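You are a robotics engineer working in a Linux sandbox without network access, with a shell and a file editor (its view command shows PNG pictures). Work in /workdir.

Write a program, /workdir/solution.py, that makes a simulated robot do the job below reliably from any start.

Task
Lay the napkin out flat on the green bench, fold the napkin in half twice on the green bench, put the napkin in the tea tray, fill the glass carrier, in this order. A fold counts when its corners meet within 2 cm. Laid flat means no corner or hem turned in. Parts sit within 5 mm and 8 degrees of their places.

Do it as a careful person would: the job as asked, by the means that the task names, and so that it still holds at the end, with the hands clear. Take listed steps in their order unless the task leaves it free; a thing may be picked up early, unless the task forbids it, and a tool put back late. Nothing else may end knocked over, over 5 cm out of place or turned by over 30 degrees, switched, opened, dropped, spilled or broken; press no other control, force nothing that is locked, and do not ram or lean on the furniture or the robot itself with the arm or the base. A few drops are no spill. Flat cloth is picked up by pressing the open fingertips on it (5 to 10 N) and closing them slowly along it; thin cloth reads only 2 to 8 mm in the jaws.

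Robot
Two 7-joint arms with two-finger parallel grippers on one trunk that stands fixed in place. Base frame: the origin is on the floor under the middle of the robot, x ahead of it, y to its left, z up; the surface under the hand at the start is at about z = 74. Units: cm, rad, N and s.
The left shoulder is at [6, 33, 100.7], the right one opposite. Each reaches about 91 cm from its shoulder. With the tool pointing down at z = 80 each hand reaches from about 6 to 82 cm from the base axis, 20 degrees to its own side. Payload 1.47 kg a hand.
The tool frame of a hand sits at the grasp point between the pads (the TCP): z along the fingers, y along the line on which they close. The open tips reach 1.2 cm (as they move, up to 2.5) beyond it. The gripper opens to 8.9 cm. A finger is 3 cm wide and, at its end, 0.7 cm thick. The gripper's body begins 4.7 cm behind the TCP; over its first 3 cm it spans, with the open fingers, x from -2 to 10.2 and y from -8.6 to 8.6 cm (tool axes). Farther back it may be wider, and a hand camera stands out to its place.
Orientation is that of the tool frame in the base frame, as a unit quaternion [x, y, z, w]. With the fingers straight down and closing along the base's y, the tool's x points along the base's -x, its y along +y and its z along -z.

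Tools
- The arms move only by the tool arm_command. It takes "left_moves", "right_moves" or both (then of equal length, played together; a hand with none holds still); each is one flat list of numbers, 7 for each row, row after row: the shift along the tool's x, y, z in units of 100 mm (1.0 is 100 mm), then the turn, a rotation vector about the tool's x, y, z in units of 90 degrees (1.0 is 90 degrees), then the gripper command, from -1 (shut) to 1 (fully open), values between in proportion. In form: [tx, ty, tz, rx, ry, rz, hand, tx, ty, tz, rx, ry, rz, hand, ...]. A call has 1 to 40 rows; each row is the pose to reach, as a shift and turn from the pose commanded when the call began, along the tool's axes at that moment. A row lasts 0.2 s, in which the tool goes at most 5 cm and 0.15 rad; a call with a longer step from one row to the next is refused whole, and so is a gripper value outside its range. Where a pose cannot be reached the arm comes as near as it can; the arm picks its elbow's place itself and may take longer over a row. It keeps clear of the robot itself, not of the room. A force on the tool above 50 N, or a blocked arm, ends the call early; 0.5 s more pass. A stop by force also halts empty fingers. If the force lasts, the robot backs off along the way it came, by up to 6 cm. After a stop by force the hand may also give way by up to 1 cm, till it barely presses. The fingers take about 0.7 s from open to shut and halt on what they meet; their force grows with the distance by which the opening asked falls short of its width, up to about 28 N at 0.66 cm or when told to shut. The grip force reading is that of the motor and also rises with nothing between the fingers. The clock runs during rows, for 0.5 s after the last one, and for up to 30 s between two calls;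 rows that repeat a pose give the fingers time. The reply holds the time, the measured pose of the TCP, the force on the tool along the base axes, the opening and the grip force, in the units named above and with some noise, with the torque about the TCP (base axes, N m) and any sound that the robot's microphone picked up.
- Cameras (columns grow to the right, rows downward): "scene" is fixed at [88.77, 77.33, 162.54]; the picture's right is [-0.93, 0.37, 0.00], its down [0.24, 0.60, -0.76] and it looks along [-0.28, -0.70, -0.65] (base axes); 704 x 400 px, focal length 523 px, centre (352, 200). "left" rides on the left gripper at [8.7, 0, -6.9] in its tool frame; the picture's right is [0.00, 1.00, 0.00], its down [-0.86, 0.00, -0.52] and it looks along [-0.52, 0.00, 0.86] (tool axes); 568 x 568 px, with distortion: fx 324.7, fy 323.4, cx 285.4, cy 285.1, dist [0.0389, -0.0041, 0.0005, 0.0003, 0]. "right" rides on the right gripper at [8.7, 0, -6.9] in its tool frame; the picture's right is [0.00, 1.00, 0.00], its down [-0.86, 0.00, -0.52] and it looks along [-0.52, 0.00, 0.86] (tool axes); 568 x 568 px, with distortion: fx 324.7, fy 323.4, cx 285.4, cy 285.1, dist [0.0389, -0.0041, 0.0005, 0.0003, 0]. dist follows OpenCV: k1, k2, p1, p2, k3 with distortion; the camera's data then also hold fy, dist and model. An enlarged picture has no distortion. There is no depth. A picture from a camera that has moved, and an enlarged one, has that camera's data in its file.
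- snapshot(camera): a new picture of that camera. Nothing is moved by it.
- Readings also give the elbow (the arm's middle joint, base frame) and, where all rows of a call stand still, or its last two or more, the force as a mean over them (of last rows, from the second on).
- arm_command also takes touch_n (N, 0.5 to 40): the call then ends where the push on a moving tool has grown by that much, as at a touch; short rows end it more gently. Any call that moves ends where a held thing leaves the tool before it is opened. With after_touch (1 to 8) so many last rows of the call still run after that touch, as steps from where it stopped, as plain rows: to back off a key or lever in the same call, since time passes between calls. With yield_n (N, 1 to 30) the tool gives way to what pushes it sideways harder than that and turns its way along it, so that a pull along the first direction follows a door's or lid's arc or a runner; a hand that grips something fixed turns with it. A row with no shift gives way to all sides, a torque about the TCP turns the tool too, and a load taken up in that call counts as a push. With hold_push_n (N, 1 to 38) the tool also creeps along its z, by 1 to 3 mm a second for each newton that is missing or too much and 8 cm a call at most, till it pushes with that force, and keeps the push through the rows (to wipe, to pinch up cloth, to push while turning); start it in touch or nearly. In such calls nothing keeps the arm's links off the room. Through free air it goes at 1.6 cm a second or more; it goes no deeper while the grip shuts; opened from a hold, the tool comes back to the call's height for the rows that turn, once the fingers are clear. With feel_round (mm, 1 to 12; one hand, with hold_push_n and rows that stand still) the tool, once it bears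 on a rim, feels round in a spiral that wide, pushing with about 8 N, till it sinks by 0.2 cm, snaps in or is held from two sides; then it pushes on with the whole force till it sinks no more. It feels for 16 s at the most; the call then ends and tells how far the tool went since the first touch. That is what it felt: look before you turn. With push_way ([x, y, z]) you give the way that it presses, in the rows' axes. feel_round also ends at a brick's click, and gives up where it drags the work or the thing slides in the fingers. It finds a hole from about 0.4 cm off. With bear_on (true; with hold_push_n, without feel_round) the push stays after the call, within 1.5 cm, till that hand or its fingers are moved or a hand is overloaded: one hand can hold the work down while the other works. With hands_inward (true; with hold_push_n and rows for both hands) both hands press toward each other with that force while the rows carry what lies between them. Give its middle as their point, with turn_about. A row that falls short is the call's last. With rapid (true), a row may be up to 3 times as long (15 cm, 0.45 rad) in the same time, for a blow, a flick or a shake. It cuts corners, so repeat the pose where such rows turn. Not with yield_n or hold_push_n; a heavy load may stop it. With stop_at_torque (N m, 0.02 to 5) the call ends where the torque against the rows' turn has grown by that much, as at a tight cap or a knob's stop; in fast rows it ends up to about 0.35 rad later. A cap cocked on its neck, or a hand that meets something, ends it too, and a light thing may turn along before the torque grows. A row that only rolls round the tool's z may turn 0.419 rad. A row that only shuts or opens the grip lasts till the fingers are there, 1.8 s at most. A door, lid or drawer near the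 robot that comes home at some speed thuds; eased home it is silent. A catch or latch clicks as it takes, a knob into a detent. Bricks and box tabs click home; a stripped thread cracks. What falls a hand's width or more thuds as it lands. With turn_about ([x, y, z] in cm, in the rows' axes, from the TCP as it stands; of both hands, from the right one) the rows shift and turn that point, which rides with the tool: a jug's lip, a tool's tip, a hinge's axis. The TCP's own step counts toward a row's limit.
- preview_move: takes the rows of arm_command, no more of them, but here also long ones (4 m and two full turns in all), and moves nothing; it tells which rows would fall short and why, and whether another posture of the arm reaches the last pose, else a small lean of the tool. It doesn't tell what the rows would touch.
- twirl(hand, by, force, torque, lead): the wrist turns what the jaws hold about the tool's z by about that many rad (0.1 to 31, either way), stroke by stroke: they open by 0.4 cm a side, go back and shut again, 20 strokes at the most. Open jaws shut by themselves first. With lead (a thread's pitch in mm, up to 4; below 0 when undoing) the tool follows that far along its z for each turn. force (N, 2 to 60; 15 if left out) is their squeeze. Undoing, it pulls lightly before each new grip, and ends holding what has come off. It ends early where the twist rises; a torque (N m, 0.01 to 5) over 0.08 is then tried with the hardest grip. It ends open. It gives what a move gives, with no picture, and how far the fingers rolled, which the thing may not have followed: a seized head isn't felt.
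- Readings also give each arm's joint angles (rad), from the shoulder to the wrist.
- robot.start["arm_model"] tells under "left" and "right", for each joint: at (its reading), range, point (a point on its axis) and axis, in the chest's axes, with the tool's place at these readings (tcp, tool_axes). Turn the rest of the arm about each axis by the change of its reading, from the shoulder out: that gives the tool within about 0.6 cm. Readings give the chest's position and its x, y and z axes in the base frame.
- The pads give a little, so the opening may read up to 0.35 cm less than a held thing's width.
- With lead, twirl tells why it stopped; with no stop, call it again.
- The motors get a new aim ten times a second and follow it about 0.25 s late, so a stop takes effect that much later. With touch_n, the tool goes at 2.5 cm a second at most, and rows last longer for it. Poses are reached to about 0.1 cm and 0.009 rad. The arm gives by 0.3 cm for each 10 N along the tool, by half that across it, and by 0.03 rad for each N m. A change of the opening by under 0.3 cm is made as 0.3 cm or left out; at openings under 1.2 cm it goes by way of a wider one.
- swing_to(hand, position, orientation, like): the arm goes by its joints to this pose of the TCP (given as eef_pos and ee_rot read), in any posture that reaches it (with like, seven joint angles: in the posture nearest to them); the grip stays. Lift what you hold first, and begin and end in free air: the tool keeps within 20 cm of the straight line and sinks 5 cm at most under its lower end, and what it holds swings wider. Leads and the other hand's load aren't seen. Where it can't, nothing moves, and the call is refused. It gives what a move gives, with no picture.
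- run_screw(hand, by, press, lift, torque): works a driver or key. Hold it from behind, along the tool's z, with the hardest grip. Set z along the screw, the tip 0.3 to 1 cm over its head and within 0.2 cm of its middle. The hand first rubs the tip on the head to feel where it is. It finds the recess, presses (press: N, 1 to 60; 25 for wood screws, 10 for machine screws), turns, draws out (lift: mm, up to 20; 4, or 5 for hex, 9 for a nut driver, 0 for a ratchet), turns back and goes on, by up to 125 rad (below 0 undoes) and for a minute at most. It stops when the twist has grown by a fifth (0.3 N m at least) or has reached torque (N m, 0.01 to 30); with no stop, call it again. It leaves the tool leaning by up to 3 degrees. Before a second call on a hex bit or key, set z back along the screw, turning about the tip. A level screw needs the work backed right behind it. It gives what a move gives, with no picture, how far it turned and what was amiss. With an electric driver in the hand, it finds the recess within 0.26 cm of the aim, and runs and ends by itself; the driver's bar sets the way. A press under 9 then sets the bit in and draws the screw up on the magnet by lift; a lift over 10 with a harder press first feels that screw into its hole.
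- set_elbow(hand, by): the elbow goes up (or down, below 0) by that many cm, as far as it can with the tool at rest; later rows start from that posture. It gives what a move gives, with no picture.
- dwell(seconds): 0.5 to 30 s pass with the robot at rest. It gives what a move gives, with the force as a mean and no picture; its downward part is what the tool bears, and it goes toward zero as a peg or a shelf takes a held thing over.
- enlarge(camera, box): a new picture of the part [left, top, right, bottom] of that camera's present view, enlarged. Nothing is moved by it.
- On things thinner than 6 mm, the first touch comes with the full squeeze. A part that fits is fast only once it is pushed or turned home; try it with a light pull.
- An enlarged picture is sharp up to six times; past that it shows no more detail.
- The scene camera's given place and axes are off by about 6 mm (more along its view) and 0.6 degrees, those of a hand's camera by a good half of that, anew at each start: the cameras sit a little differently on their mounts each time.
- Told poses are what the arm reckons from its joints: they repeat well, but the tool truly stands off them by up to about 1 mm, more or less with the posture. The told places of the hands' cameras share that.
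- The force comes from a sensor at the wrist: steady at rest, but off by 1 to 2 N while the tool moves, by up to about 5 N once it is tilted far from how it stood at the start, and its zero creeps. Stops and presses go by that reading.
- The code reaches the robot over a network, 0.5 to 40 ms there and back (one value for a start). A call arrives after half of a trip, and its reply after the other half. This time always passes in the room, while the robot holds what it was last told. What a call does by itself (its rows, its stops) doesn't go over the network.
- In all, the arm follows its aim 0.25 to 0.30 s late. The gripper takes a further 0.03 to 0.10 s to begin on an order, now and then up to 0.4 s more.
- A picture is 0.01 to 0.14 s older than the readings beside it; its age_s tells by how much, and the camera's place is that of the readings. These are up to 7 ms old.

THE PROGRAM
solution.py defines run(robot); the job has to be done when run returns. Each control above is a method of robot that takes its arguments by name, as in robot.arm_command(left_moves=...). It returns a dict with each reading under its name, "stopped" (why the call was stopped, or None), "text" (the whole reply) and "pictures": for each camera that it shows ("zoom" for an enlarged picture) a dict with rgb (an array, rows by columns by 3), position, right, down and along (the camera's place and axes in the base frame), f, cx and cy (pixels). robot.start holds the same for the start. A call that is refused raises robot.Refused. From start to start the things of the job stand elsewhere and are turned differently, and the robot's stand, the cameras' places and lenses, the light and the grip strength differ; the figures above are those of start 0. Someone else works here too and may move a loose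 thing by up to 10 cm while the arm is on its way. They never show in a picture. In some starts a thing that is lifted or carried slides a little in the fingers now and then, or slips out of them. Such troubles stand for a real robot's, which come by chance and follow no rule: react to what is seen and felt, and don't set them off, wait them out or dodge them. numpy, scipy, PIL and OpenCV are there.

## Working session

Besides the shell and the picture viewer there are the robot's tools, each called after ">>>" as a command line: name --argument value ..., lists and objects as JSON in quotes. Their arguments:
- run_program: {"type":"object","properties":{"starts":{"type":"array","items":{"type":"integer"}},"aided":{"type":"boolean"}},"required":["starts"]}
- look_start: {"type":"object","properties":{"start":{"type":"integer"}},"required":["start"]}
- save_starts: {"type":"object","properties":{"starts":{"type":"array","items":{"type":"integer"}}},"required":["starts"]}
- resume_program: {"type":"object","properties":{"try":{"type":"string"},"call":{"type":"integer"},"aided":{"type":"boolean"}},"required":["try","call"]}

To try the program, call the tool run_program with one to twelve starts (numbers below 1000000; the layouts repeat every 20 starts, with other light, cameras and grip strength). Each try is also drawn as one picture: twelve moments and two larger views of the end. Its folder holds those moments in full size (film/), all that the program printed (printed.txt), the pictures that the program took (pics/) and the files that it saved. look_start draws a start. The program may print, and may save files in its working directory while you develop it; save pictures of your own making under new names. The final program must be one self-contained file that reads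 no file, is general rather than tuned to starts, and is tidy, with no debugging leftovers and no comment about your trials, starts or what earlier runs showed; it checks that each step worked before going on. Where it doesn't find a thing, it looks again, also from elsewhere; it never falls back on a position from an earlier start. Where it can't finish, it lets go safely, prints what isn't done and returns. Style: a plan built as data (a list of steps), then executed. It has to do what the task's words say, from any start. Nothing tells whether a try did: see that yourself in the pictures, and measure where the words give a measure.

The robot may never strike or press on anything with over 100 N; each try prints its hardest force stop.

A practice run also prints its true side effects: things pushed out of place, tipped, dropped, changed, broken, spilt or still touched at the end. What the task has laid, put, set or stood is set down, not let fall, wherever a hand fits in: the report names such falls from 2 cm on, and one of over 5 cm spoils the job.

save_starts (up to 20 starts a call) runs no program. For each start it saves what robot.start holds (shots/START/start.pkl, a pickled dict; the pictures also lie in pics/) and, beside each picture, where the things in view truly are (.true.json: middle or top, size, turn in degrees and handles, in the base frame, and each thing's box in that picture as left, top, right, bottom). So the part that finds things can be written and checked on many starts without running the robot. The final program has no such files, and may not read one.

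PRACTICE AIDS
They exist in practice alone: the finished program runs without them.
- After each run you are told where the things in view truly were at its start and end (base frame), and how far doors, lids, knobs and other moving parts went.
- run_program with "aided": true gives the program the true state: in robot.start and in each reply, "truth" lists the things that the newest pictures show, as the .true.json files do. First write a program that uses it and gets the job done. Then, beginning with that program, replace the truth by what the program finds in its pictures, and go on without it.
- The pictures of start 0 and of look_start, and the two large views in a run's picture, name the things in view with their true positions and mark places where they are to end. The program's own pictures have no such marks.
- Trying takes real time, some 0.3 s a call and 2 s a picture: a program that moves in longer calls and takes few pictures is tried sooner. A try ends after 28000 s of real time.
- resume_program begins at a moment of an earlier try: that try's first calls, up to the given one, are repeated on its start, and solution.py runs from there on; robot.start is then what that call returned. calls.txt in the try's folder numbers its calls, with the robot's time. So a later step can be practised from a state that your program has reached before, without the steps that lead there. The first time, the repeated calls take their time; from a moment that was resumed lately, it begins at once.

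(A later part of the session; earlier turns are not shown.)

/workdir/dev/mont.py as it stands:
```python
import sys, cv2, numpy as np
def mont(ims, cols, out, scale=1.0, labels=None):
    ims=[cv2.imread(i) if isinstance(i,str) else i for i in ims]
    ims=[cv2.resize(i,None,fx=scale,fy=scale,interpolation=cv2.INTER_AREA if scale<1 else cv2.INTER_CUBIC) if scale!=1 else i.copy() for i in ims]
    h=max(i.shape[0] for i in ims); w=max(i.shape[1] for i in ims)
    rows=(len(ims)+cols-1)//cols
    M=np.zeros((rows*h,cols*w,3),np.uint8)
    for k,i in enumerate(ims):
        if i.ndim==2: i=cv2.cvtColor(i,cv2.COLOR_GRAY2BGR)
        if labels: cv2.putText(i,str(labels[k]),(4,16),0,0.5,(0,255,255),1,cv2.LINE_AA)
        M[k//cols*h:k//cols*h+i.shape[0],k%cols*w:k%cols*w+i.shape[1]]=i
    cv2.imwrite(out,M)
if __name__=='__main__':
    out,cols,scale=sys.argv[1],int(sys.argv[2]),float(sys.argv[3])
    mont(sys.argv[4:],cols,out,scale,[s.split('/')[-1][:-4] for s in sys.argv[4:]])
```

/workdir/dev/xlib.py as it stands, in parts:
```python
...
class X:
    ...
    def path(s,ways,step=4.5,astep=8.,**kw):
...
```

>>> run_program --starts '[0,1,2,3,4,5,6,7,8,9,10,11]' --aided true

```text
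start 0: the program ran to its end; ended at 151 s after 90 calls; force stops 0; side effects: none; picture: runs/013_start0/film.png
truly, at the start (base frame, cm): napkin middle [52.0, -20.0, 76.1], its own corners [[53.4, -18.5, 74.1], [42.5, -25.2, 74.6], [46.4, -17.5, 75.2], [53.2, -22.6, 78.9]], 17% lying open; green bench top [69.8, -19.8, 74.0], turned -90.0 degrees; tea tray top [52.7, -52.9, 74.4], turned -117.0 degrees; glass carrier middle [59.7, 10.3, 80.7], turned -94.0 degrees; chai glass middle [37.0, 4.2, 78.0], turned -87.0 degrees; chai glass middle [38.1, 15.0, 78.0], turned -108.0 degrees; chai glass middle [46.2, 1.4, 78.0], turned -57.0 degrees; chai glass middle [46.2, 10.1, 78.0], turned -86.0 degrees; tea tray middle [52.7, -52.9, 75.1], turned -117.0 degrees
truly, at the end (base frame, cm): napkin middle [50.7, -18.1, 74.1], its own corners [[67.2, -0.7, 74.1], [35.3, -1.9, 74.1], [35.4, -35.5, 74.1], [64.8, -31.0, 74.1]], 96% lying open; green bench top [69.8, -19.8, 74.0], turned -90.0 degrees; tea tray top [52.7, -52.9, 74.4], turned -117.0 degrees; glass carrier middle [59.7, 10.3, 80.7], turned -94.0 degrees; chai glass middle [37.0, 4.2, 78.0], turned -87.0 degrees; chai glass middle [38.1, 15.0, 78.0], turned -108.0 degrees; chai glass middle [46.2, 1.4, 78.0], turned -57.0 degrees; chai glass middle [46.2, 10.1, 78.0], turned -86.0 degrees; tea tray middle [52.7, -52.9, 75.1], turned -117.0 degrees

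start 1: the program ran to its end; ended at 189 s after 95 calls; force stops 1, the hardest at 54 N; side effects: none; picture: runs/013_start1/film.png
truly, at the start (base frame, cm): napkin middle [52.0, -15.0, 76.1], its own corners [[53.4, -13.5, 74.1], [42.5, -20.2, 74.6], [46.4, -12.5, 75.2], [53.2, -17.6, 78.9]], 17% lying open; green bench top [69.8, -14.8, 74.0], turned -90.0 degrees; tea tray top [53.5, -45.5, 74.4], turned -85.0 degrees; glass carrier middle [61.2, 14.4, 80.7], turned -88.0 degrees; chai glass middle [36.7, 6.4, 78.0], turned -109.0 degrees; chai glass middle [37.9, 19.6, 78.0], turned -96.0 degrees; chai glass middle [45.9, 8.9, 78.0], turned -102.0 degrees; chai glass middle [48.3, 19.3, 78.0], turned -81.0 degrees; tea tray middle [53.5, -45.5, 75.1], turned -85.0 degrees
truly, at the end (base frame, cm): napkin middle [46.9, -17.3, 74.5], its own corners [[32.5, 0.1, 75.2], [64.4, -4.6, 75.1], [56.6, -31.9, 75.2], [30.6, -30.7, 74.8]], 81% lying open; green bench top [69.8, -14.8, 74.0], turned -90.0 degrees; tea tray top [53.5, -45.5, 74.4], turned -85.0 degrees; glass carrier middle [61.2, 14.4, 80.7], turned -88.0 degrees; chai glass middle [36.7, 6.4, 78.0], turned -109.0 degrees; chai glass middle [37.9, 19.6, 78.0], turned -96.0 degrees; chai glass middle [45.9, 8.9, 78.0], turned -102.0 degrees; chai glass middle [48.3, 19.3, 78.0], turned -81.0 degrees; tea tray middle [53.5, -45.5, 75.1], turned -85.0 degrees

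start 2: the program ran to its end; ended at 149 s after 84 calls; force stops 0; side effects: none; picture: runs/013_start2/film.png
truly, at the start (base frame, cm): napkin middle [47.0, -15.0, 76.1], its own corners [[48.4, -13.5, 74.1], [37.5, -20.2, 74.6], [41.4, -12.5, 75.2], [48.2, -17.6, 78.9]], 17% lying open; green bench top [64.8, -14.8, 74.0], turned -90.0 degrees; tea tray top [45.1, -46.6, 74.4], turned -67.0 degrees; glass carrier middle [56.8, 14.6, 80.7], turned -85.0 degrees; chai glass middle [32.3, 6.2, 78.0], turned -96.0 degrees; chai glass middle [34.0, 17.1, 78.0], turned -95.0 degrees; chai glass middle [43.5, 7.2, 78.0], turned -101.0 degrees; chai glass middle [43.8, 18.7, 78.0], turned -74.0 degrees; tea tray middle [45.1, -46.6, 75.1], turned -67.0 degrees
truly, at the end (base frame, cm): napkin middle [42.3, -10.4, 74.4], its own corners [[41.9, -2.1, 75.7], [33.9, -29.3, 74.9], [62.3, -17.4, 74.1], [51.0, -1.1, 74.6]], 68% lying open; green bench top [64.8, -14.8, 74.0], turned -90.0 degrees; glass carrier middle [56.8, 14.6, 80.7], turned -85.0 degrees; chai glass middle [32.3, 6.2, 78.0], turned -96.0 degrees; chai glass middle [34.0, 17.1, 78.0], turned -95.0 degrees; chai glass middle [43.5, 7.2, 78.0], turned -101.0 degrees; chai glass middle [43.8, 18.7, 78.0], turned -74.0 degrees; tea tray middle [45.1, -46.6, 75.1], turned -67.0 degrees

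start 3: the program ran to its end; ended at 188 s after 96 calls; force stops 0; side effects: napkin is still touched; picture: runs/013_start3/film.png
truly, at the start (base frame, cm): napkin middle [42.0, -20.0, 76.1], its own corners [[43.4, -18.5, 74.1], [32.5, -25.2, 74.6], [36.4, -17.5, 75.2], [43.2, -22.6, 78.9]], 17% lying open; green bench top [59.8, -19.8, 74.0], turned -90.0 degrees; tea tray top [42.1, -53.7, 74.4], turned -85.0 degrees; glass carrier middle [51.9, 7.2, 80.7], turned -85.0 degrees; chai glass middle [28.6, 3.1, 78.0], turned -90.0 degrees; chai glass middle [27.9, 12.5, 78.0], turned -59.0 degrees; chai glass middle [36.8, 4.6, 78.0], turned -101.0 degrees; chai glass middle [39.4, 14.5, 78.0], turned -96.0 degrees; tea tray middle [42.1, -53.7, 75.1], turned -85.0 degrees
truly, at the end (base frame, cm): napkin middle [49.8, -21.7, 74.2], its own corners [[34.0, -4.8, 75.1], [64.9, -7.2, 74.7], [65.8, -37.5, 74.2], [35.7, -35.1, 75.5]], 94% lying open; green bench top [59.8, -19.8, 74.0], turned -90.0 degrees; tea tray top [42.1, -53.7, 74.4], turned -85.0 degrees; glass carrier middle [51.9, 7.2, 80.7], turned -85.0 degrees; chai glass middle [28.6, 3.1, 78.0], turned -90.0 degrees; chai glass middle [27.9, 12.5, 78.0], turned -59.0 degrees; chai glass middle [36.8, 4.6, 78.0], turned -101.0 degrees; chai glass middle [39.4, 14.5, 78.0], turned -96.0 degrees

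start 4: the program ran to its end; ended at 176 s after 94 calls; force stops 0; side effects: none; picture: runs/013_start4/film.png
truly, at the start (base frame, cm): napkin middle [47.0, -25.0, 76.1], its own corners [[48.4, -23.6, 74.1], [37.5, -30.2, 74.6], [41.4, -22.6, 75.2], [48.2, -27.6, 78.9]], 17% lying open; green bench top [64.8, -24.8, 74.0], turned -90.0 degrees; tea tray top [48.7, -57.6, 74.4], turned -96.0 degrees; glass carrier middle [56.2, 4.8, 80.7], turned -124.0 degrees; chai glass middle [30.8, -2.6, 78.0], turned -102.0 degrees; chai glass middle [33.7, 9.2, 78.0], turned -56.0 degrees; chai glass middle [40.4, 0.6, 78.0], turned -94.0 degrees; chai glass middle [42.4, 9.8, 78.0], turned -95.0 degrees; tea tray middle [48.7, -57.6, 75.1], turned -96.0 degrees
truly, at the end (base frame, cm): napkin middle [49.5, -24.7, 74.1], its own corners [[67.5, -9.0, 74.1], [34.9, -7.7, 74.1], [32.8, -39.4, 75.0], [64.5, -42.3, 74.1]], 97% lying open; green bench top [64.8, -24.8, 74.0], turned -90.0 degrees; tea tray top [48.7, -57.6, 74.4], turned -96.0 degrees; glass carrier middle [56.2, 4.8, 80.7], turned -124.0 degrees; chai glass middle [30.8, -2.6, 78.0], turned -102.0 degrees; chai glass middle [33.7, 9.2, 78.0], turned -56.0 degrees; chai glass middle [40.4, 0.6, 78.0], turned -94.0 degrees; chai glass middle [42.4, 9.8, 78.0], turned -95.0 degrees; tea tray middle [48.7, -57.6, 75.1], turned -96.0 degrees

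start 5: the program ran to its end; ended at 203 s after 95 calls; force stops 0; side effects: napkin is still touched; picture: runs/013_start5/film.png
truly, at the start (base frame, cm): napkin middle [47.0, -15.0, 76.1], its own corners [[48.4, -13.5, 74.1], [37.5, -20.2, 74.6], [41.4, -12.5, 75.2], [48.2, -17.6, 78.9]], 17% lying open; green bench top [64.8, -14.8, 74.0], turned -90.0 degrees; tea tray top [47.3, -49.9, 74.4], turned -89.0 degrees; glass carrier middle [54.3, 12.6, 80.7], turned -93.0 degrees; chai glass middle [34.7, 9.8, 78.0], turned -86.0 degrees; chai glass middle [34.6, 17.8, 78.0], turned -95.0 degrees; chai glass middle [42.7, 9.9, 78.0], turned -94.0 degrees; chai glass middle [42.1, 19.0, 78.0], turned -93.0 degrees
truly, at the end (base frame, cm): napkin middle [44.6, -17.1, 74.8], its own corners [[48.5, -29.3, 74.1], [63.3, -8.6, 74.1], [38.7, -1.7, 74.9], [34.9, -28.4, 74.1]], 53% lying open; green bench top [64.8, -14.8, 74.0], turned -90.0 degrees; tea tray top [47.3, -49.9, 74.4], turned -89.0 degrees; glass carrier middle [54.3, 12.6, 80.7], turned -93.0 degrees; chai glass middle [34.7, 9.8, 78.0], turned -86.0 degrees; chai glass middle [34.6, 17.8, 78.0], turned -95.0 degrees; chai glass middle [42.7, 9.9, 78.0], turned -94.0 degrees; chai glass middle [42.1, 19.0, 78.0], turned -93.0 degrees; tea tray middle [47.3, -49.9, 75.1], turned -89.0 degrees

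start 6: the program ran to its end; ended at 139 s after 65 calls; force stops 0; side effects: none; picture: runs/013_start6/film.png
truly, at the start (base frame, cm): napkin middle [52.0, -30.0, 76.1], its own corners [[53.4, -28.5, 74.1], [42.5, -35.2, 74.6], [46.4, -27.5, 75.2], [53.2, -32.6, 78.9]], 17% lying open; green bench top [69.8, -29.8, 74.0], turned -90.0 degrees; tea tray top [49.8, -63.3, 74.4], turned -68.0 degrees; glass carrier middle [60.7, -3.4, 80.7], turned -80.0 degrees; chai glass middle [38.9, -6.8, 78.0], turned -82.0 degrees; chai glass middle [37.1, 1.6, 78.0], turned -79.0 degrees; chai glass middle [47.6, -5.1, 78.0], turned -92.0 degrees; chai glass middle [47.8, 4.2, 78.0], turned -98.0 degrees; tea tray middle [49.8, -63.3, 75.1], turned -68.0 degrees
truly, at the end (base frame, cm): napkin middle [35.2, -26.4, 75.2], its own corners [[40.0, -35.5, 74.1], [36.3, -9.8, 74.1], [37.2, -19.9, 74.1], [44.7, -45.5, 75.0]], 32% lying open; green bench top [69.8, -29.8, 74.0], turned -90.0 degrees; tea tray top [49.8, -63.3, 74.4], turned -68.0 degrees; glass carrier middle [63.5, -11.7, 80.7], turned -83.0 degrees; chai glass middle [38.9, -6.8, 78.0], turned -82.0 degrees; chai glass middle [37.1, 1.6, 78.0], turned -79.0 degrees; chai glass middle [47.6, -5.1, 78.0], turned -92.0 degrees; chai glass middle [47.8, 4.2, 78.0], turned -98.0 degrees

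start 7: the program ran to its end; ended at 164 s after 85 calls; force stops 0; side effects: napkin is still touched; picture: runs/013_start7/film.png
truly, at the start (base frame, cm): napkin middle [42.0, -30.0, 76.1], its own corners [[43.4, -28.6, 74.1], [32.5, -35.2, 74.6], [36.4, -27.6, 75.2], [43.2, -32.6, 78.9]], 17% lying open; green bench top [59.8, -29.8, 74.0], turned -90.0 degrees; tea tray top [42.1, -59.7, 74.4], turned -106.0 degrees; glass carrier middle [49.5, 2.2, 80.7], turned -99.0 degrees; chai glass middle [27.9, -7.4, 78.0], turned -107.0 degrees; chai glass middle [27.3, 3.4, 78.0], turned -85.0 degrees; chai glass middle [36.2, -7.3, 78.0], turned -96.0 degrees; chai glass middle [35.8, 3.0, 78.0], turned -87.0 degrees; tea tray middle [42.1, -59.7, 75.1], turned -106.0 degrees
truly, at the end (base frame, cm): napkin middle [56.9, -30.3, 74.8], its own corners [[40.6, -26.2, 77.3], [64.1, -37.5, 74.2], [70.9, -27.1, 74.3], [55.4, -40.4, 75.6]], 39% lying open; green bench top [59.8, -29.8, 74.0], turned -90.0 degrees; tea tray top [42.1, -59.7, 74.4], turned -106.0 degrees; glass carrier middle [49.5, 2.2, 80.7], turned -99.0 degrees; chai glass middle [27.9, -7.4, 78.0], turned -107.0 degrees; chai glass middle [27.3, 3.4, 78.0], turned -85.0 degrees; chai glass middle [36.2, -7.3, 78.0], turned -96.0 degrees; chai glass middle [35.8, 3.0, 78.0], turned -87.0 degrees; tea tray middle [42.1, -59.7, 75.1], turned -106.0 degrees

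start 8: the program ran to its end; ended at 176 s after 91 calls; force stops 0; side effects: napkin is still touched; picture: runs/013_start8/film.png
truly, at the start (base frame, cm): napkin middle [42.0, -20.0, 76.1], its own corners [[43.4, -18.6, 74.1], [32.5, -25.2, 74.6], [36.4, -17.6, 75.2], [43.2, -22.6, 78.9]], 17% lying open; green bench top [59.8, -19.8, 74.0], turned -90.0 degrees; tea tray top [40.8, -49.7, 74.4], turned -88.0 degrees; glass carrier middle [51.5, 6.3, 80.7], turned -108.0 degrees; chai glass middle [26.7, 2.4, 78.0], turned -63.0 degrees; chai glass middle [26.6, 14.1, 78.0], turned -68.0 degrees; chai glass middle [36.2, 1.6, 78.0], turned -100.0 degrees; chai glass middle [38.0, 13.0, 78.0], turned -68.0 degrees; tea tray middle [40.8, -49.7, 75.1], turned -88.0 degrees
truly, at the end (base frame, cm): napkin middle [44.5, -19.3, 74.3], its own corners [[62.7, -3.9, 74.1], [29.7, -2.5, 74.4], [39.6, -32.3, 74.1], [57.5, -36.4, 75.3]], 83% lying open; green bench top [59.8, -19.8, 74.0], turned -90.0 degrees; glass carrier middle [51.5, 6.3, 80.7], turned -108.0 degrees; chai glass middle [26.7, 2.4, 78.0], turned -63.0 degrees; chai glass middle [26.6, 14.1, 78.0], turned -68.0 degrees; chai glass middle [36.2, 1.6, 78.0], turned -100.0 degrees; chai glass middle [38.0, 13.0, 78.0], turned -68.0 degrees; tea tray middle [40.8, -49.7, 75.1], turned -88.0 degrees

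start 9: the program ran to its end; ended at 161 s after 90 calls; force stops 0; side effects: none; picture: runs/013_start9/film.png
truly, at the start (base frame, cm): napkin middle [42.0, -25.0, 76.1], its own corners [[43.4, -23.5, 74.1], [32.5, -30.2, 74.6], [36.4, -22.5, 75.2], [43.2, -27.6, 78.9]], 17% lying open; green bench top [59.8, -24.8, 74.0], turned -90.0 degrees; tea tray top [42.1, -54.4, 74.4], turned -89.0 degrees; glass carrier middle [51.4, 2.5, 80.7], turned -54.0 degrees; chai glass middle [25.8, -1.6, 78.0], turned -100.0 degrees; chai glass middle [29.4, 10.1, 78.0], turned -112.0 degrees; chai glass middle [36.7, 0.2, 78.0], turned -89.0 degrees; chai glass middle [37.6, 7.6, 78.0], turned -95.0 degrees; tea tray middle [42.1, -54.4, 75.1], turned -89.0 degrees
truly, at the end (base frame, cm): napkin middle [50.2, -24.1, 74.1], its own corners [[34.7, -6.5, 75.2], [65.4, -8.8, 75.4], [66.6, -39.9, 75.4], [34.7, -39.7, 75.8]], 96% lying open; green bench top [59.8, -24.8, 74.0], turned -90.0 degrees; tea tray top [42.1, -54.4, 74.4], turned -89.0 degrees; glass carrier middle [51.4, 2.5, 80.7], turned -54.0 degrees; chai glass middle [25.8, -1.6, 78.0], turned -100.0 degrees; chai glass middle [29.4, 10.1, 78.0], turned -112.0 degrees; chai glass middle [36.7, 0.2, 78.0], turned -89.0 degrees; chai glass middle [37.6, 7.6, 78.0], turned -95.0 degrees; tea tray middle [42.1, -54.4, 75.1], turned -89.0 degrees

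start 10: the program ran to its end; ended at 125 s after 82 calls; force stops 0; side effects: none; picture: runs/013_start10/film.png
truly, at the start (base frame, cm): napkin middle [47.0, -15.0, 76.1], its own corners [[48.4, -13.5, 74.1], [37.5, -20.2, 74.6], [41.4, -12.5, 75.2], [48.2, -17.6, 78.9]], 17% lying open; green bench top [64.8, -14.8, 74.0], turned -90.0 degrees; tea tray top [50.5, -46.9, 74.4], turned -77.0 degrees; glass carrier middle [57.4, 11.7, 80.7], turned -63.0 degrees; chai glass middle [32.4, 8.5, 78.0], turned -103.0 degrees; chai glass middle [32.0, 17.7, 78.0], turned -55.0 degrees; chai glass middle [41.9, 7.4, 78.0], turned -113.0 degrees; chai glass middle [43.4, 19.7, 78.0], turned -91.0 degrees; tea tray middle [50.5, -46.9, 75.1], turned -77.0 degrees
truly, at the end (base frame, cm): napkin middle [50.6, -18.9, 74.8], its own corners [[61.2, -20.3, 74.1], [32.1, -8.1, 74.1], [57.8, -20.2, 74.2], [62.8, -27.2, 74.1]], 35% lying open; green bench top [64.8, -14.8, 74.0], turned -90.0 degrees; glass carrier middle [57.4, 11.7, 80.7], turned -63.0 degrees; chai glass middle [32.4, 8.5, 78.0], turned -103.0 degrees; chai glass middle [32.0, 17.7, 78.0], turned -55.0 degrees; chai glass middle [41.9, 7.4, 78.0], turned -113.0 degrees; chai glass middle [43.4, 19.7, 78.0], turned -91.0 degrees; tea tray middle [50.5, -46.9, 75.1], turned -77.0 degrees

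start 11: the program ran to its end; ended at 131 s after 69 calls; force stops 0; side effects: none; picture: runs/013_start11/film.png
truly, at the start (base frame, cm): napkin middle [52.0, -20.0, 76.1], its own corners [[53.4, -18.5, 74.1], [42.5, -25.2, 74.6], [46.4, -17.5, 75.2], [53.2, -22.6, 78.9]], 17% lying open; green bench top [69.8, -19.8, 74.0], turned -90.0 degrees; tea tray top [52.5, -49.2, 74.4], turned -72.0 degrees; glass carrier middle [61.0, 7.8, 80.7], turned -94.0 degrees; chai glass middle [36.4, 4.3, 78.0], turned -89.0 degrees; chai glass middle [39.2, 13.4, 78.0], turned -114.0 degrees; chai glass middle [48.0, 4.0, 78.0], turned -78.0 degrees; chai glass middle [49.0, 12.0, 78.0], turned -85.0 degrees; tea tray middle [52.5, -49.2, 75.1], turned -72.0 degrees
truly, at the end (base frame, cm): napkin middle [49.4, -16.0, 74.4], its own corners [[33.0, -30.8, 74.1], [35.4, -5.2, 74.0], [58.0, -12.1, 74.1], [66.3, -31.1, 74.2]], 77% lying open; green bench top [69.8, -19.8, 74.0], turned -90.0 degrees; tea tray top [52.5, -49.2, 74.4], turned -72.0 degrees; glass carrier middle [61.0, 7.8, 80.7], turned -94.0 degrees; chai glass middle [36.4, 4.3, 78.0], turned -89.0 degrees; chai glass middle [39.2, 13.4, 78.0], turned -114.0 degrees; chai glass middle [48.0, 4.0, 78.0], turned -78.0 degrees; chai glass middle [49.0, 12.0, 78.0], turned -85.0 degrees; tea tray middle [52.5, -49.2, 75.1], turned -72.0 degrees
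```

```bash
cd /workdir; for s in 0 1 2 3 4 5 6 7 8 9 10 11; do echo "== $s: $(grep 'seen area' runs/013_start$s/log.txt | awk '{printf "%s ", $(NF-1)}') | $(grep -c '!!.*reach' runs/013_start$s/log.txt) short | $(tail -1 runs/013_start$s/log.txt | cut -c1-60)"; done; grep -h '!!' runs/013_start*/log.txt | grep -v 'changed by as much' | cut -c1-250 | sed 's/out of reach, approached as far as the arm can//' | head -24
python3 - <<'E'
import glob,sys
sys.path.insert(0,'dev')
import cv2,numpy as np
def sheet(run,starts,out,n=6,sc=0.45):
    rows=[]
    for s in starts:
        fs=sorted(glob.glob(f'runs/{run}_start{s}/d*_top.jpg'))[1:n+1]
        ims=[cv2.resize(cv2.imread(f),None,fx=sc,fy=sc,interpolation=cv2.INTER_AREA) for f in fs]
        ims+=[np.zeros_like(ims[0])]*(n-len(ims)); r=np.hstack(ims); cv2.putText(r,str(s),(3,16),0,0.6,(0,255,255),2); rows.append(r)
    cv2.imwrite(out,np.vstack(rows))
sheet('013',[0,1,3,4,8,9],'viz/a.jpg',5,0.5)
E
```

```text
== 0: 0.17 0.51 0.91 0.91 0.95 0.95  | 0 short | 151 FAIL the napkin did not come to lie flat
== 1: 0.17 0.34 0.18 0.37 0.49 0.42  | 0 short | 190 FAIL the napkin did not come to lie flat
== 2: 0.17 0.52 0.54 0.66 0.67 0.68  | 0 short | 149 FAIL the napkin did not come to lie flat
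== 3: 0.17 0.57 0.75 0.75 0.76 0.96 0.94  | 0 short | 188 FAIL the napkin did not come to lie flat
== 4: 0.17 0.48 0.83 0.96 0.95 0.97  | 0 short | 176 FAIL the napkin did not come to lie flat
== 5: 0.17 0.46 0.67 0.66 0.64 0.63  | 2 short | 203 FAIL the napkin did not come to lie flat
== 6: 0.17 0.39 0.76 0.32 0.32 0.32 0.32  | 0 short | 138 FAIL no view of the bench could be reached
== 7: 0.17 0.47 0.24 0.35 0.31 0.4  | 2 short | 164 FAIL the napkin did not come to lie flat
== 8: 0.17 0.52 0.83 0.64 0.73 0.83  | 1 short | 176 FAIL the napkin did not come to lie flat
== 9: 0.17 0.53 0.78 0.79 0.78 0.95  | 0 short | 161 FAIL the napkin did not come to lie flat
== 10: 0.17 0.35 0.36 0.36 0.36 0.35  | 0 short | 125 FAIL the napkin did not come to lie flat
== 11: 0.17 0.48 0.77 0.77 0.77 0.77  | 8 short | 131 FAIL the napkin did not come to lie flat
90 !! stopped in row 3 (left hand): the held thing left the tool; the commanded pose is now the [34.33 -6.09 79.06 68.97 -0.06 -0.32 0.] [33.69 -35.59 79.05 255.46 0.02 0.16 0.]
103 !! stopped in row 3 (right hand): the held thing left the tool; the commanded pose is now the [63.11 -3.71 79.06 96.32 -0.21 -0.58 0.] [62.59 -32.1 79.06 314.72 0.41 0.08 0.]
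58 !! stopped in row 18 (left hand): the force on the tool passed its limit at 54 N (the reading [70.38 -3.1 110.52 94. 33.96 -6.34 0.] [72.22 -21.93 110.57 94. 19.95 1.4 0.]
77 !! stopped in row 3 (right hand): the held thing left the tool; the commanded pose is now the [34.96 -11.45 79.05 247.41 0.22 -0.13 0.] [63.84 -18.14 79.05 210.96 0. 0. 0.]
75 !! right hand : row 4 (row 4: joint 5, 6 at its end (1 is at the shoulder); short by 5.8 cm and 0.08 rad) [38. 19.56 102. 90.33 0. 0. 1.5] [50.75 -9.98 109.97 90. 0. -16. 8.9]
76 !! right hand : row 1 (row 1: joint 5, 6 at its end (1 is at the shoulder); short by 5.6 cm and 0.08 rad) [38. 19.56 102. 90.33 0. 0. 1.5] [50.75 -9.98 109.97 90. -0. -16. 8.9]
80 !! right hand : row 3 (row 3: joint 6 at its end (1 is at the shoulder); short by 3.4 cm and 0.14 rad) [33.14 -1.39 82.11 33.35 8.35 5.5 3.3] [63.67 -7.3 81.97 122.1 0. 0. 3.3]
81 !! right hand : row 1 (row 1: joint 6 at its end (1 is at the shoulder); short by 4.9 cm and 0.19 rad) [33.14 -1.39 82.11 33.35 8.35 5.5 3.3] [63.67 -7.3 81.97 122.1 0. 0. 3.3]
87 !! right hand : row 3 (row 3: joint 6 at its end (1 is at the shoulder); short by 2.5 cm and 0.08 rad) [33.19 -1.34 82.11 32.17 8.46 5.32 3.3] [63.73 -7.17 81.97 123.59 0. 0. 3.3]
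88 !! right hand : row 1 (row 1: joint 6 at its end (1 is at the shoulder); short by 4.7 cm and 0.15 rad) [33.19 -1.34 82.11 32.17 8.46 5.32 3.3] [63.73 -7.17 81.97 123.59 0. 0. 3.3]
96 !! right hand : row 3 (row 3: joint 6 at its end (1 is at the shoulder); short by 2.4 cm and 0.08 rad) [33.17 -1.32 82.11 30.28 8.64 5.04 3.3] [63.66 -7.25 81.97 121.36 0. 0. 3.3]
97 !! right hand : row 1 (row 1: joint 6 at its end (1 is at the shoulder); short by 4.6 cm and 0.15 rad) [33.17 -1.32 82.11 30.28 8.64 5.04 3.3] [63.66 -7.25 81.97 121.36 0. 0. 3.3]
75 !! right hand : row 8 (row 8: joint 4 at its end (1 is at the shoulder); short by 2.0 cm and 0.0 rad) [32.21 0.17 82.5 90.16 20.28 0.44 1.5] [32.01 -31.45 82.51 89.92 19.79 0.07 1.5]
77 !! right hand : row 1 (row 1: the arm would meet the robots body; short by 6.9 cm and 0.0 rad) [32.24 0.18 94. 90.08 19.79 0.58 1.5] [32. -31.53 94. 89.84 19.88 -0.19 1.5]
60 !! left hand : row 11 (row 11: the arm is stretched; short by 2.0 cm and 0.01 rad) [79.38 -20.75 114.15 80. 47.2 -23.46 0.] [75.77 -45.06 114.46 260. 29.55 -5.18 0.]
117 !! left hand : row 19 (row 19: the arm is stretched; short by 1.9 cm and 0.01 rad) [79.38 -20.75 114.15 80. 47.2 -23.46 0.] [75.77 -45.06 114.46 260. 29.55 -5.18 0.]
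75 !! right hand : row 8 (row 8: the arm would meet the robots body; short by 0.4 cm and 0.0 rad) [32.02 -5.55 82.66 89.75 19.87 0.45 1.5] [32.1 -32.2 82.54 89.92 20.19 -0.01 1.5]
102 !! stopped in row 3 (right hand): the held thing left the tool; the commanded pose is now the [36.86 -8.39 79.06 120.92 0.3 -0.17 0.] [36.58 -36.22 79.05 122.36 0.42 0.29 0.]
```

View /workdir/viz/a.jpg

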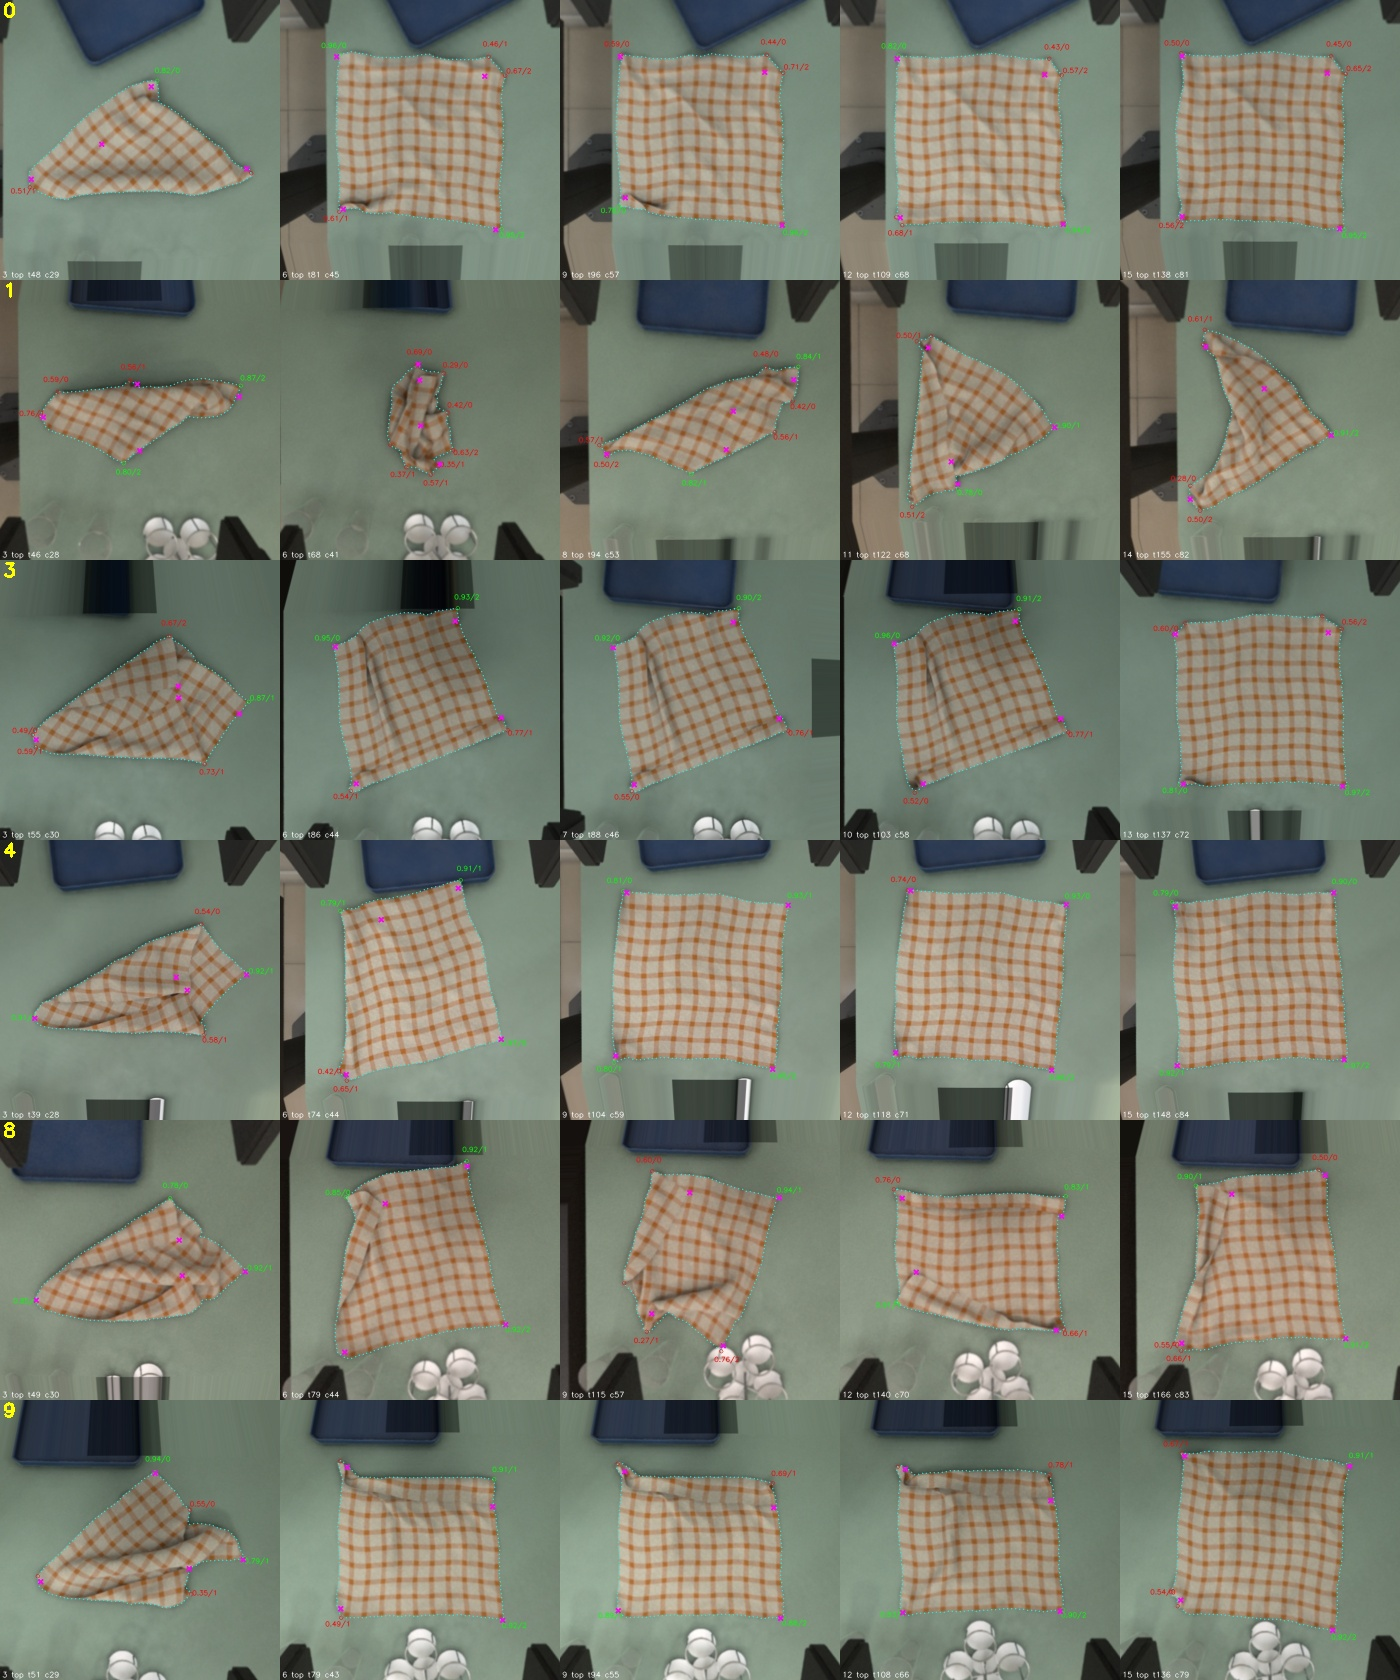

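```bash
cd /workdir; cut -c1-220 runs/013_start6/log.txt | grep -v 'stock\|truth' | head -30; for s in 0 1 2 3 4 5 6 7 8 9 10 11; do echo "== $s $(grep -h 'lifted' runs/013_start$s/log.txt | sed 's/.*lifted//' | tr -d '\n')"; done; cut -c1-200 runs/013_start10/log.txt | grep  'down\|shut\|holds' | head -12
```

```text
0 {follow: 0.0, rows: 1, open: 2.5, away: 1.5, rise: 1.5, lean: 20, height: 0.4, slack: 0.6, least: 24, tries: 6, push: 6, first: 0.1}
0 scene [50.69 -30.45] [50.69 -60.45] [59.63 -3.94]
21 holds 39.12 {right: ([42.54, -35.37], 0.94, 1, [289.32, 0., -0.], -1)}
24 aim right [0.09 -0.32] [0.95]
26 down [(2.1, 76.62)]
27 shut [(0.14, [-0.6, 0.8, 6.6], 76.59)]
28 lifted [0.22]
47 holds 19.95 {left: ([33.83, -24.66], 0.82, 0, [260.91, -1.58, -9.87], -1), right: ([65.66, -25.74], 0.69, 0, [291., 0., -0.], 1)}
53 aim left [0.05 -0.78] [0.85]
53 aim right [-0.27 -0.43] [0.35]
54 down [(1.6, 76.75), (3.4, 76.82)]
56 shut [(0.14, [2.1, 0.4, 5.5], 76.74), (0.29, [-2.8, -0.7, 7.], 76.84)]
58 lifted [0.14, 0.29]
68 !! stopped in row 4 (right hand): the force on the tool changed by as much as was asked; the [74.62 -4.56 114.22 90. 48.14 -15.23 0.] [75.1 -52.99 114.46 270. 33.46 -3.85 0.]
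68 taut 29.66 [[1.1, -2.1, 0.7], [-0.2, 1., 0.1]] [0.14, 0.29]
87 holds 20.77 {left: ([43.14, -15.28], 0.0, 0, [176.16, -0., 0.], -1), right: ([44.86, -47.07], 0.8, 2, [164.75, -0., 0.], 1)}
96 aim left [0.02 -0.] []
96 aim right [-0.06 0.2] [0.66]
97 down [(0.3, 76.54), (2.9, 76.64)]
99 shut [(0.22, [-0.7, 0.2, 6.4], 76.52), (0.22, [-0.2, 1.1, 6.6], 76.62)]
100 lifted [0.22, 0.22]
110 !! stopped in row 4 (left hand): the force on the tool changed by as much as was asked; the c [74.62 -4.56 114.22 90. 48.14 -15.23 0.] [75.1 -52.99 114.46 90. 33.46 -3.85 0.]
110 taut 28.96 [[1.3, -2.4, 0.9], [-0.4, 1.8, 0.4]] [0.22, 0.22]
138 FAIL no view of the bench could be reached
== 0  [0.17] [0.17, 0.2] [0.0, 0.2] [0.0, 0.0] [0.23, 0.2] [0.0, 0.0]
== 1  [0.21] [0.15, 0.21] [0.25] [0.25, 0.21] [0.25, 0.21] [0.15, 0.25]
== 2  [0.15] [0.0, 0.15] [0.24, 0.15] [0.0, 0.2] [0.0, 0.24] [0.0, 0.15]
== 3  [0.16] [0.16, 0.2] [0.16, 0.0] [0.2, 0.16] [0.2, 0.2] [0.0, 0.82]
== 4  [0.16] [0.16, 0.23] [0.21, 0.21] [0.0, 0.21] [0.16, 0.21] [0.16, 0.21]
== 5  [0.17] [0.17, 0.21] [0.21, 0.23] [0.21, 0.21] [0.21, 0.21] [0.08, 0.21]
== 6  [0.22] [0.14, 0.29] [0.22, 0.22]
== 7  [0.2] [0.2, 0.2] [0.27] [0.2, 0.16] [0.16] [0.16, 0.0]
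== 8  [0.17] [0.17, 0.2] [0.2, 0.82] [0.2, 0.17] [0.31, 0.2] [0.0, 0.88]
== 9  [0.16] [0.16, 0.2] [0.0, 0.16] [0.2, 0.16] [0.24, 0.2] [0.2, 0.2]
== 10  [0.15] [0.15, 0.0] [0.15, 0.0] [0.15, 0.0] [0.2, 0.0] [0.15, 0.0]
== 11  [0.16] [0.16, 0.19] [0.19, 0.16]
27 holds 39.11 {right: ([37.57, -20.54], 0.95, 1, [108.41, -0., 0.], 1)}
30 down [(2.2, 76.65)]
32 shut [(0.15, [-0.1, 0., 7.9], 76.63)]
54 holds 5.03 {left: ([34.03, -10.87], 0.79, 1, [245.71, -0., -0.], -1), right: ([65.21, -19.08], 0.93, 2, [200.05, -0., -0.], 1)}
59 down [(1.8, 76.59), (1.9, 76.7)]
61 shut [(0.15, [1., -0.8, 5.9], 76.6), (0.0, [-0.6, 0.8, 5.4], 76.63)]
69 holds 5.09 {left: ([33.5, -10.84], 0.79, 1, [247.08, -0., -0.], -1), right: ([64.72, -19.36], 0.9, 2, [210.94, -0., -0.], 1)}
74 down [(1.2, 76.63), (3.8, 76.77)]
76 shut [(0.15, [1.1, 0.3, 6.5], 76.6), (0.0, [-0.9, 0.5, 5.5], 76.64)]
84 holds 5.55 {left: ([33.43, -10.2], 0.79, 1, [243.03, -0., -0.], -1), right: ([64.63, -19.41], 0.86, 2, [222.14, -0., -0.], 1)}
89 down [(0.9, 76.61), (3.4, 76.77)]
91 shut [(0.15, [2.2, -1.5, 5.2], 76.59), (0.0, [-2.2, 0.9, 5.1], 76.66)]
```

View /workdir/runs/013_start6/film.png

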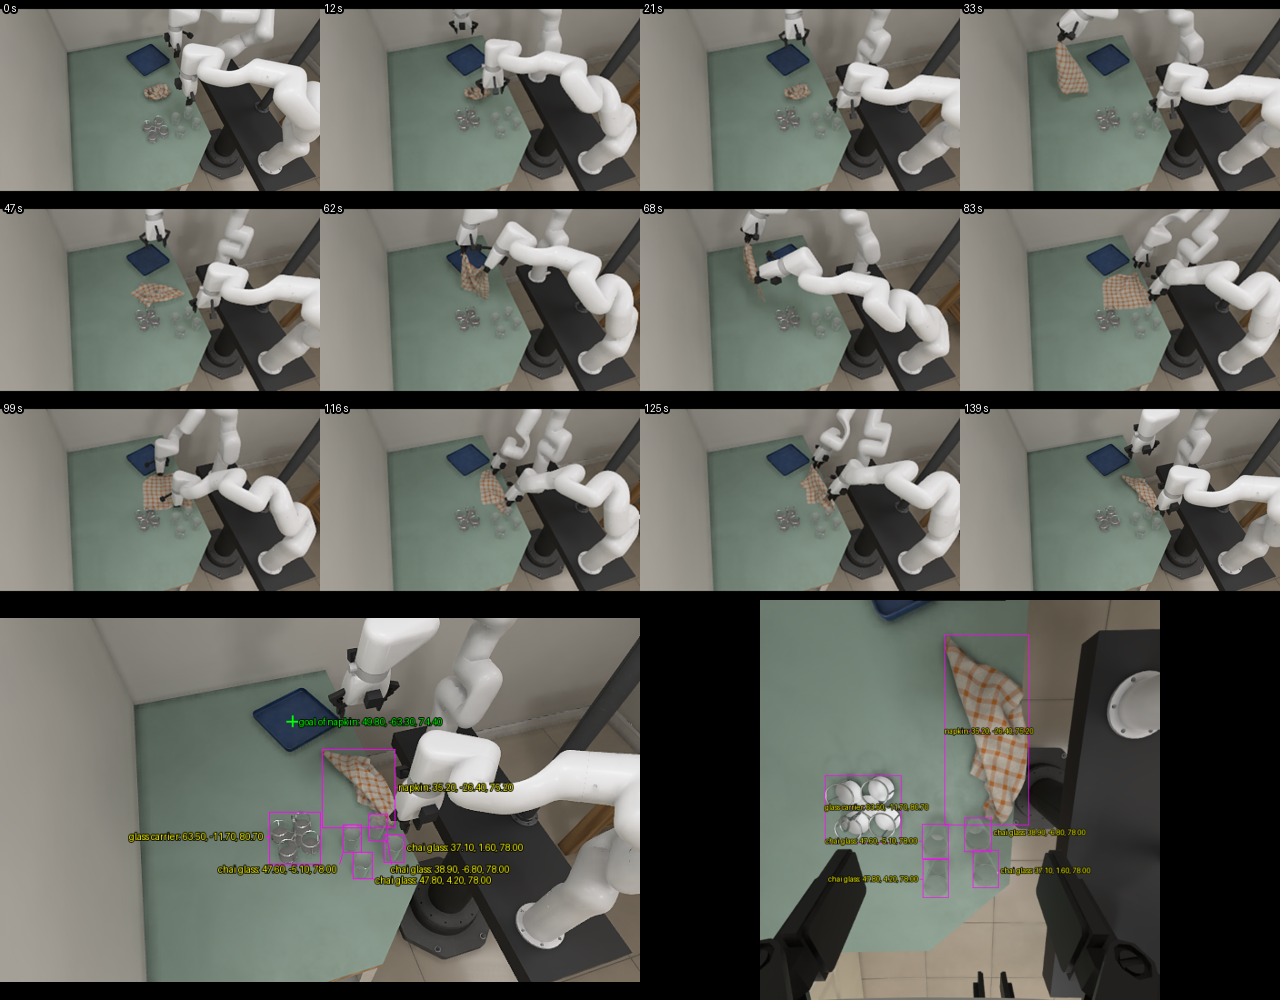

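```bash
cd /workdir; grep 'stock\|truth' runs/013_start6/log.txt | cut -c1-260; head -9 runs/013_start6/moves.txt | cut -c1-140; head -3 runs/011_start6/moves.txt | cut -c1-140; ls runs/013_start6/pics | head -12; python3 dev/mont.py viz/a.jpg 4 0.6 runs/013_start6/pics/00[1-3]*.png runs/013_start6/d09_top.jpg
```

```text
16 stock {left: [-0.21, 0.05, 0.02, -0.05, 0.14, 0.52], right: [0.56, -0.3, -0.09, -0.06, -0.05, 0.44]} rms 0.26 [49.91 -63.41 21.69] [60.8 -3.39 10.39] [[36.97, 1.52], [38.77, -6.86], [47.57, -5.14], [47.61, 4.21]] 29.60
21 seen area 200 whole True call 16 truth [[53.4, -28.5, 74.1], [42.5, -35.2, 74.6], [46.4, -27.5, 75.2], [53.2, -32.6, 78.9]] 0.17 81.2
41 laid call 23 truth [[60.6, -29.6, 74.1], [35.6, -24.4, 74.8], [59.5, -31.3, 74.1], [69.6, -35.4, 74.3]] 0.38 78.1
47 seen area 436 whole True call 27 truth [[60.6, -29.6, 74.1], [34.7, -24.2, 74.1], [59.5, -31.3, 74.1], [69.6, -35.4, 74.3]] 0.39 78.1
68 hung call 37 truth [[76.2, -45.9, 108.2], [75.5, -15.8, 113.9], [73.4, -20.2, 85.4], [74.1, -43.1, 93.2]] 0.14 114.6
74 laid call 38 truth [[36.2, -45.8, 74.1], [35.4, -16.2, 75.4], [63.5, -19.6, 74.1], [51.1, -38.8, 74.1]] 0.72 76.3
87 seen area 862 whole True call 42 truth [[35.2, -45.9, 74.1], [33.9, -14.2, 75.1], [63.6, -19.6, 74.1], [51.1, -38.8, 74.1]] 0.76 77.0
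110 hung call 52 truth [[73.4, -37.8, 94.0], [77.9, -8.5, 105.9], [78.8, -19.1, 100.4], [73.6, -48.7, 106.8]] 0.18 115.4
116 laid call 53 truth [[48.6, -39.8, 74.7], [39.0, -9.4, 74.6], [51.0, -20.4, 74.1], [38.5, -46.0, 74.1]] 0.43 76.7
131 seen area 442 whole False call 58 truth [[40.0, -35.5, 74.1], [36.3, -9.8, 74.1], [37.2, -19.9, 74.1], [44.7, -45.5, 75.0]] 0.32 77.9
135 seen area 444 whole False call 61 truth [[40.0, -35.5, 74.1], [36.3, -9.8, 74.1], [37.2, -19.9, 74.1], [44.7, -45.5, 75.0]] 0.32 77.9
138 seen area 452 whole False call 63 truth [[40.0, -35.5, 74.1], [36.3, -9.8, 74.1], [37.2, -19.9, 74.1], [44.7, -45.5, 75.0]] 0.32 77.9
138 seen area 434 whole False call 65 truth [[40.0, -35.5, 74.1], [36.3, -9.8, 74.1], [37.2, -19.9, 74.1], [44.7, -45.5, 75.0]] 0.32 77.9
1 2.3 real 5 l [ 55.2   0.6 101.1  44.9 -11.3 -11.1] w8.89 F[-0.1, 0.5, 0.2] J[  24   27    4   74   13   84 -109] 
3 5.5 real 14 l [ 54.   -0.8  88.8 150.2  13.8  -7.9] w8.89 F[0.6, -0.3, 0.5] J[ 46  18 -11 114   3  33   4] 
5 6.3 real 19 l [ 54.1  -0.7  94.  150.2  13.9  -8. ] w8.89 F[0.9, 0.0, -0.2] J[ 46  13 -11 110   2  41   5] 
6 8.2 real 22 l [ 49.6  -9.1 101.7 259.9   1.6   9.9] w8.89 F[-0.5, -0.6, -0.6] J[ 60  36 -22  61   4  91 121] 
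8 10.1 real 28 r [ 40.4 -34.9 105.2  36.8   0.   -0.1] w8.89 F[-0.1, -0.1, -0.1] J[-10 -27   5 128   2  78 138] 
9 12.0 real 32 r [ 52.9 -54.3 107.1  70.   -5.7 -14.8] w8.89 F[-0.1, -0.1, 0.0] J[-14   7  -3  92 -16  82  95] 
11 13.9 real 39 r [ 44.3 -45.4  94.8 180.2  16.4  -0.3] w8.89 F[-0.5, 0.6, -0.4] J[ -6 -23 -14 147   0  39 -19] 
13 16.4 real 46 l [ 38.    5.4 102.1 259.9   0.1  -0.2] w8.89 F[0.0, 0.0, -0.2] J[ 69 -12 -26 120  -6  71 125] r [ 50.7 -31.3 109.9 269.8   
15 21.2 real 57 r [ 50.8 -36.7 110.  269.8   0.   16.1] w8.89 F[0.0, -0.2, 0.1] J[  13   -4  -25  100   14   87 -103] 
1 2.3 real 2 l [ 55.2   0.6 101.   44.9 -11.4 -11.2] w8.89 F[-0.2, 0.5, 0.6] 
3 5.0 real 6 l [ 54.   -0.7  89.  149.9  13.8  -8.4] w8.89 F[0.9, -0.3, 0.4] 
5 7.8 real 9 l [ 49.8  -9.1 101.6 260.2   1.6  10. ] w8.89 F[-0.3, -0.4, -0.5] 
000_left.json
000_left.png
000_right.json
000_right.png
000_scene.json
000_scene.png
002_left.json
002_left.png
005_left.json
005_left.png
008_left.json
008_left.png
```

```bash
cd /workdir; python3 dev/mont.py viz/b.jpg 6 0.65 runs/013_start10/d0[3-5]*.jpg runs/013_start0/d0[78]*.jpg runs/013_start0/d1[01]*.jpg runs/013_start2/d0[3-5]*.jpg runs/013_start9/d0[78]*.jpg; grep 'holds\|down\|shut\|aim' runs/013_start0/log.txt | tail -20 | cut -c1-170
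```

```text
81 holds 18.60 {left: ([32.84, -5.32], 0.61, 1, [68.98, 0., 0.], 1), right: ([32.92, -36.67], 0.96, 0, [255.66, -0., -0.], -1)}
86 aim left [0.75 0.51] [0.43]
86 aim right [-0.32 0.01] [0.94]
87 down [(5.5, 76.62), (7.8, 76.58)]
88 shut [(0.0, [-0.2, 0.8, 6.5], 76.61), (0.2, [0.2, -1.2, 6.7], 76.58)]
96 holds 18.69 {left: ([64.44, -2.28], 0.96, 2, [96.53, -0., 0.], -1), right: ([64.04, -33.11], 0.71, 2, [315.12, 0., -0.], 1)}
99 aim left [-0.35 -0.32] [0.99]
99 aim right [-0.03 0.43] [0.73]
100 down [(4.1, 76.64), (5.6, 76.65)]
102 shut [(0.0, [-0.7, 0.2, 4.9], 76.61), (0.0, [0.2, -0.2, 4.9], 76.58)]
109 holds 18.94 {left: ([33.2, -2.3], 0.68, 1, [83.18, 0., 0.], 1), right: ([32.51, -36.13], 0.82, 0, [270.36, 0., -0.], -1)}
113 aim left [0.37 0.04] [0.68]
113 aim right [-0. -0.4] [0.92]
114 down [(6.0, 76.58), (6.5, 76.53)]
116 shut [(0.23, [0.4, 0.1, 4.6], 76.59), (0.2, [1.2, 0.5, 7.4], 76.58)]
138 holds 18.64 {left: ([66.9, -0.82], 0.95, 2, [94.78, -0., 0.], -1), right: ([67.21, -31.99], 0.65, 2, [316.3, 0., -0.], 1)}
143 aim left [-0.69 -0.23] [0.98]
143 aim right [-0.26 0.52] [0.67]
145 down [(4.5, 76.6), (4.3, 76.62)]
147 shut [(0.0, [0.4, -0.5, 5.8], 76.58), (0.0, [-0.5, -1., 6.], 76.6)]
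```

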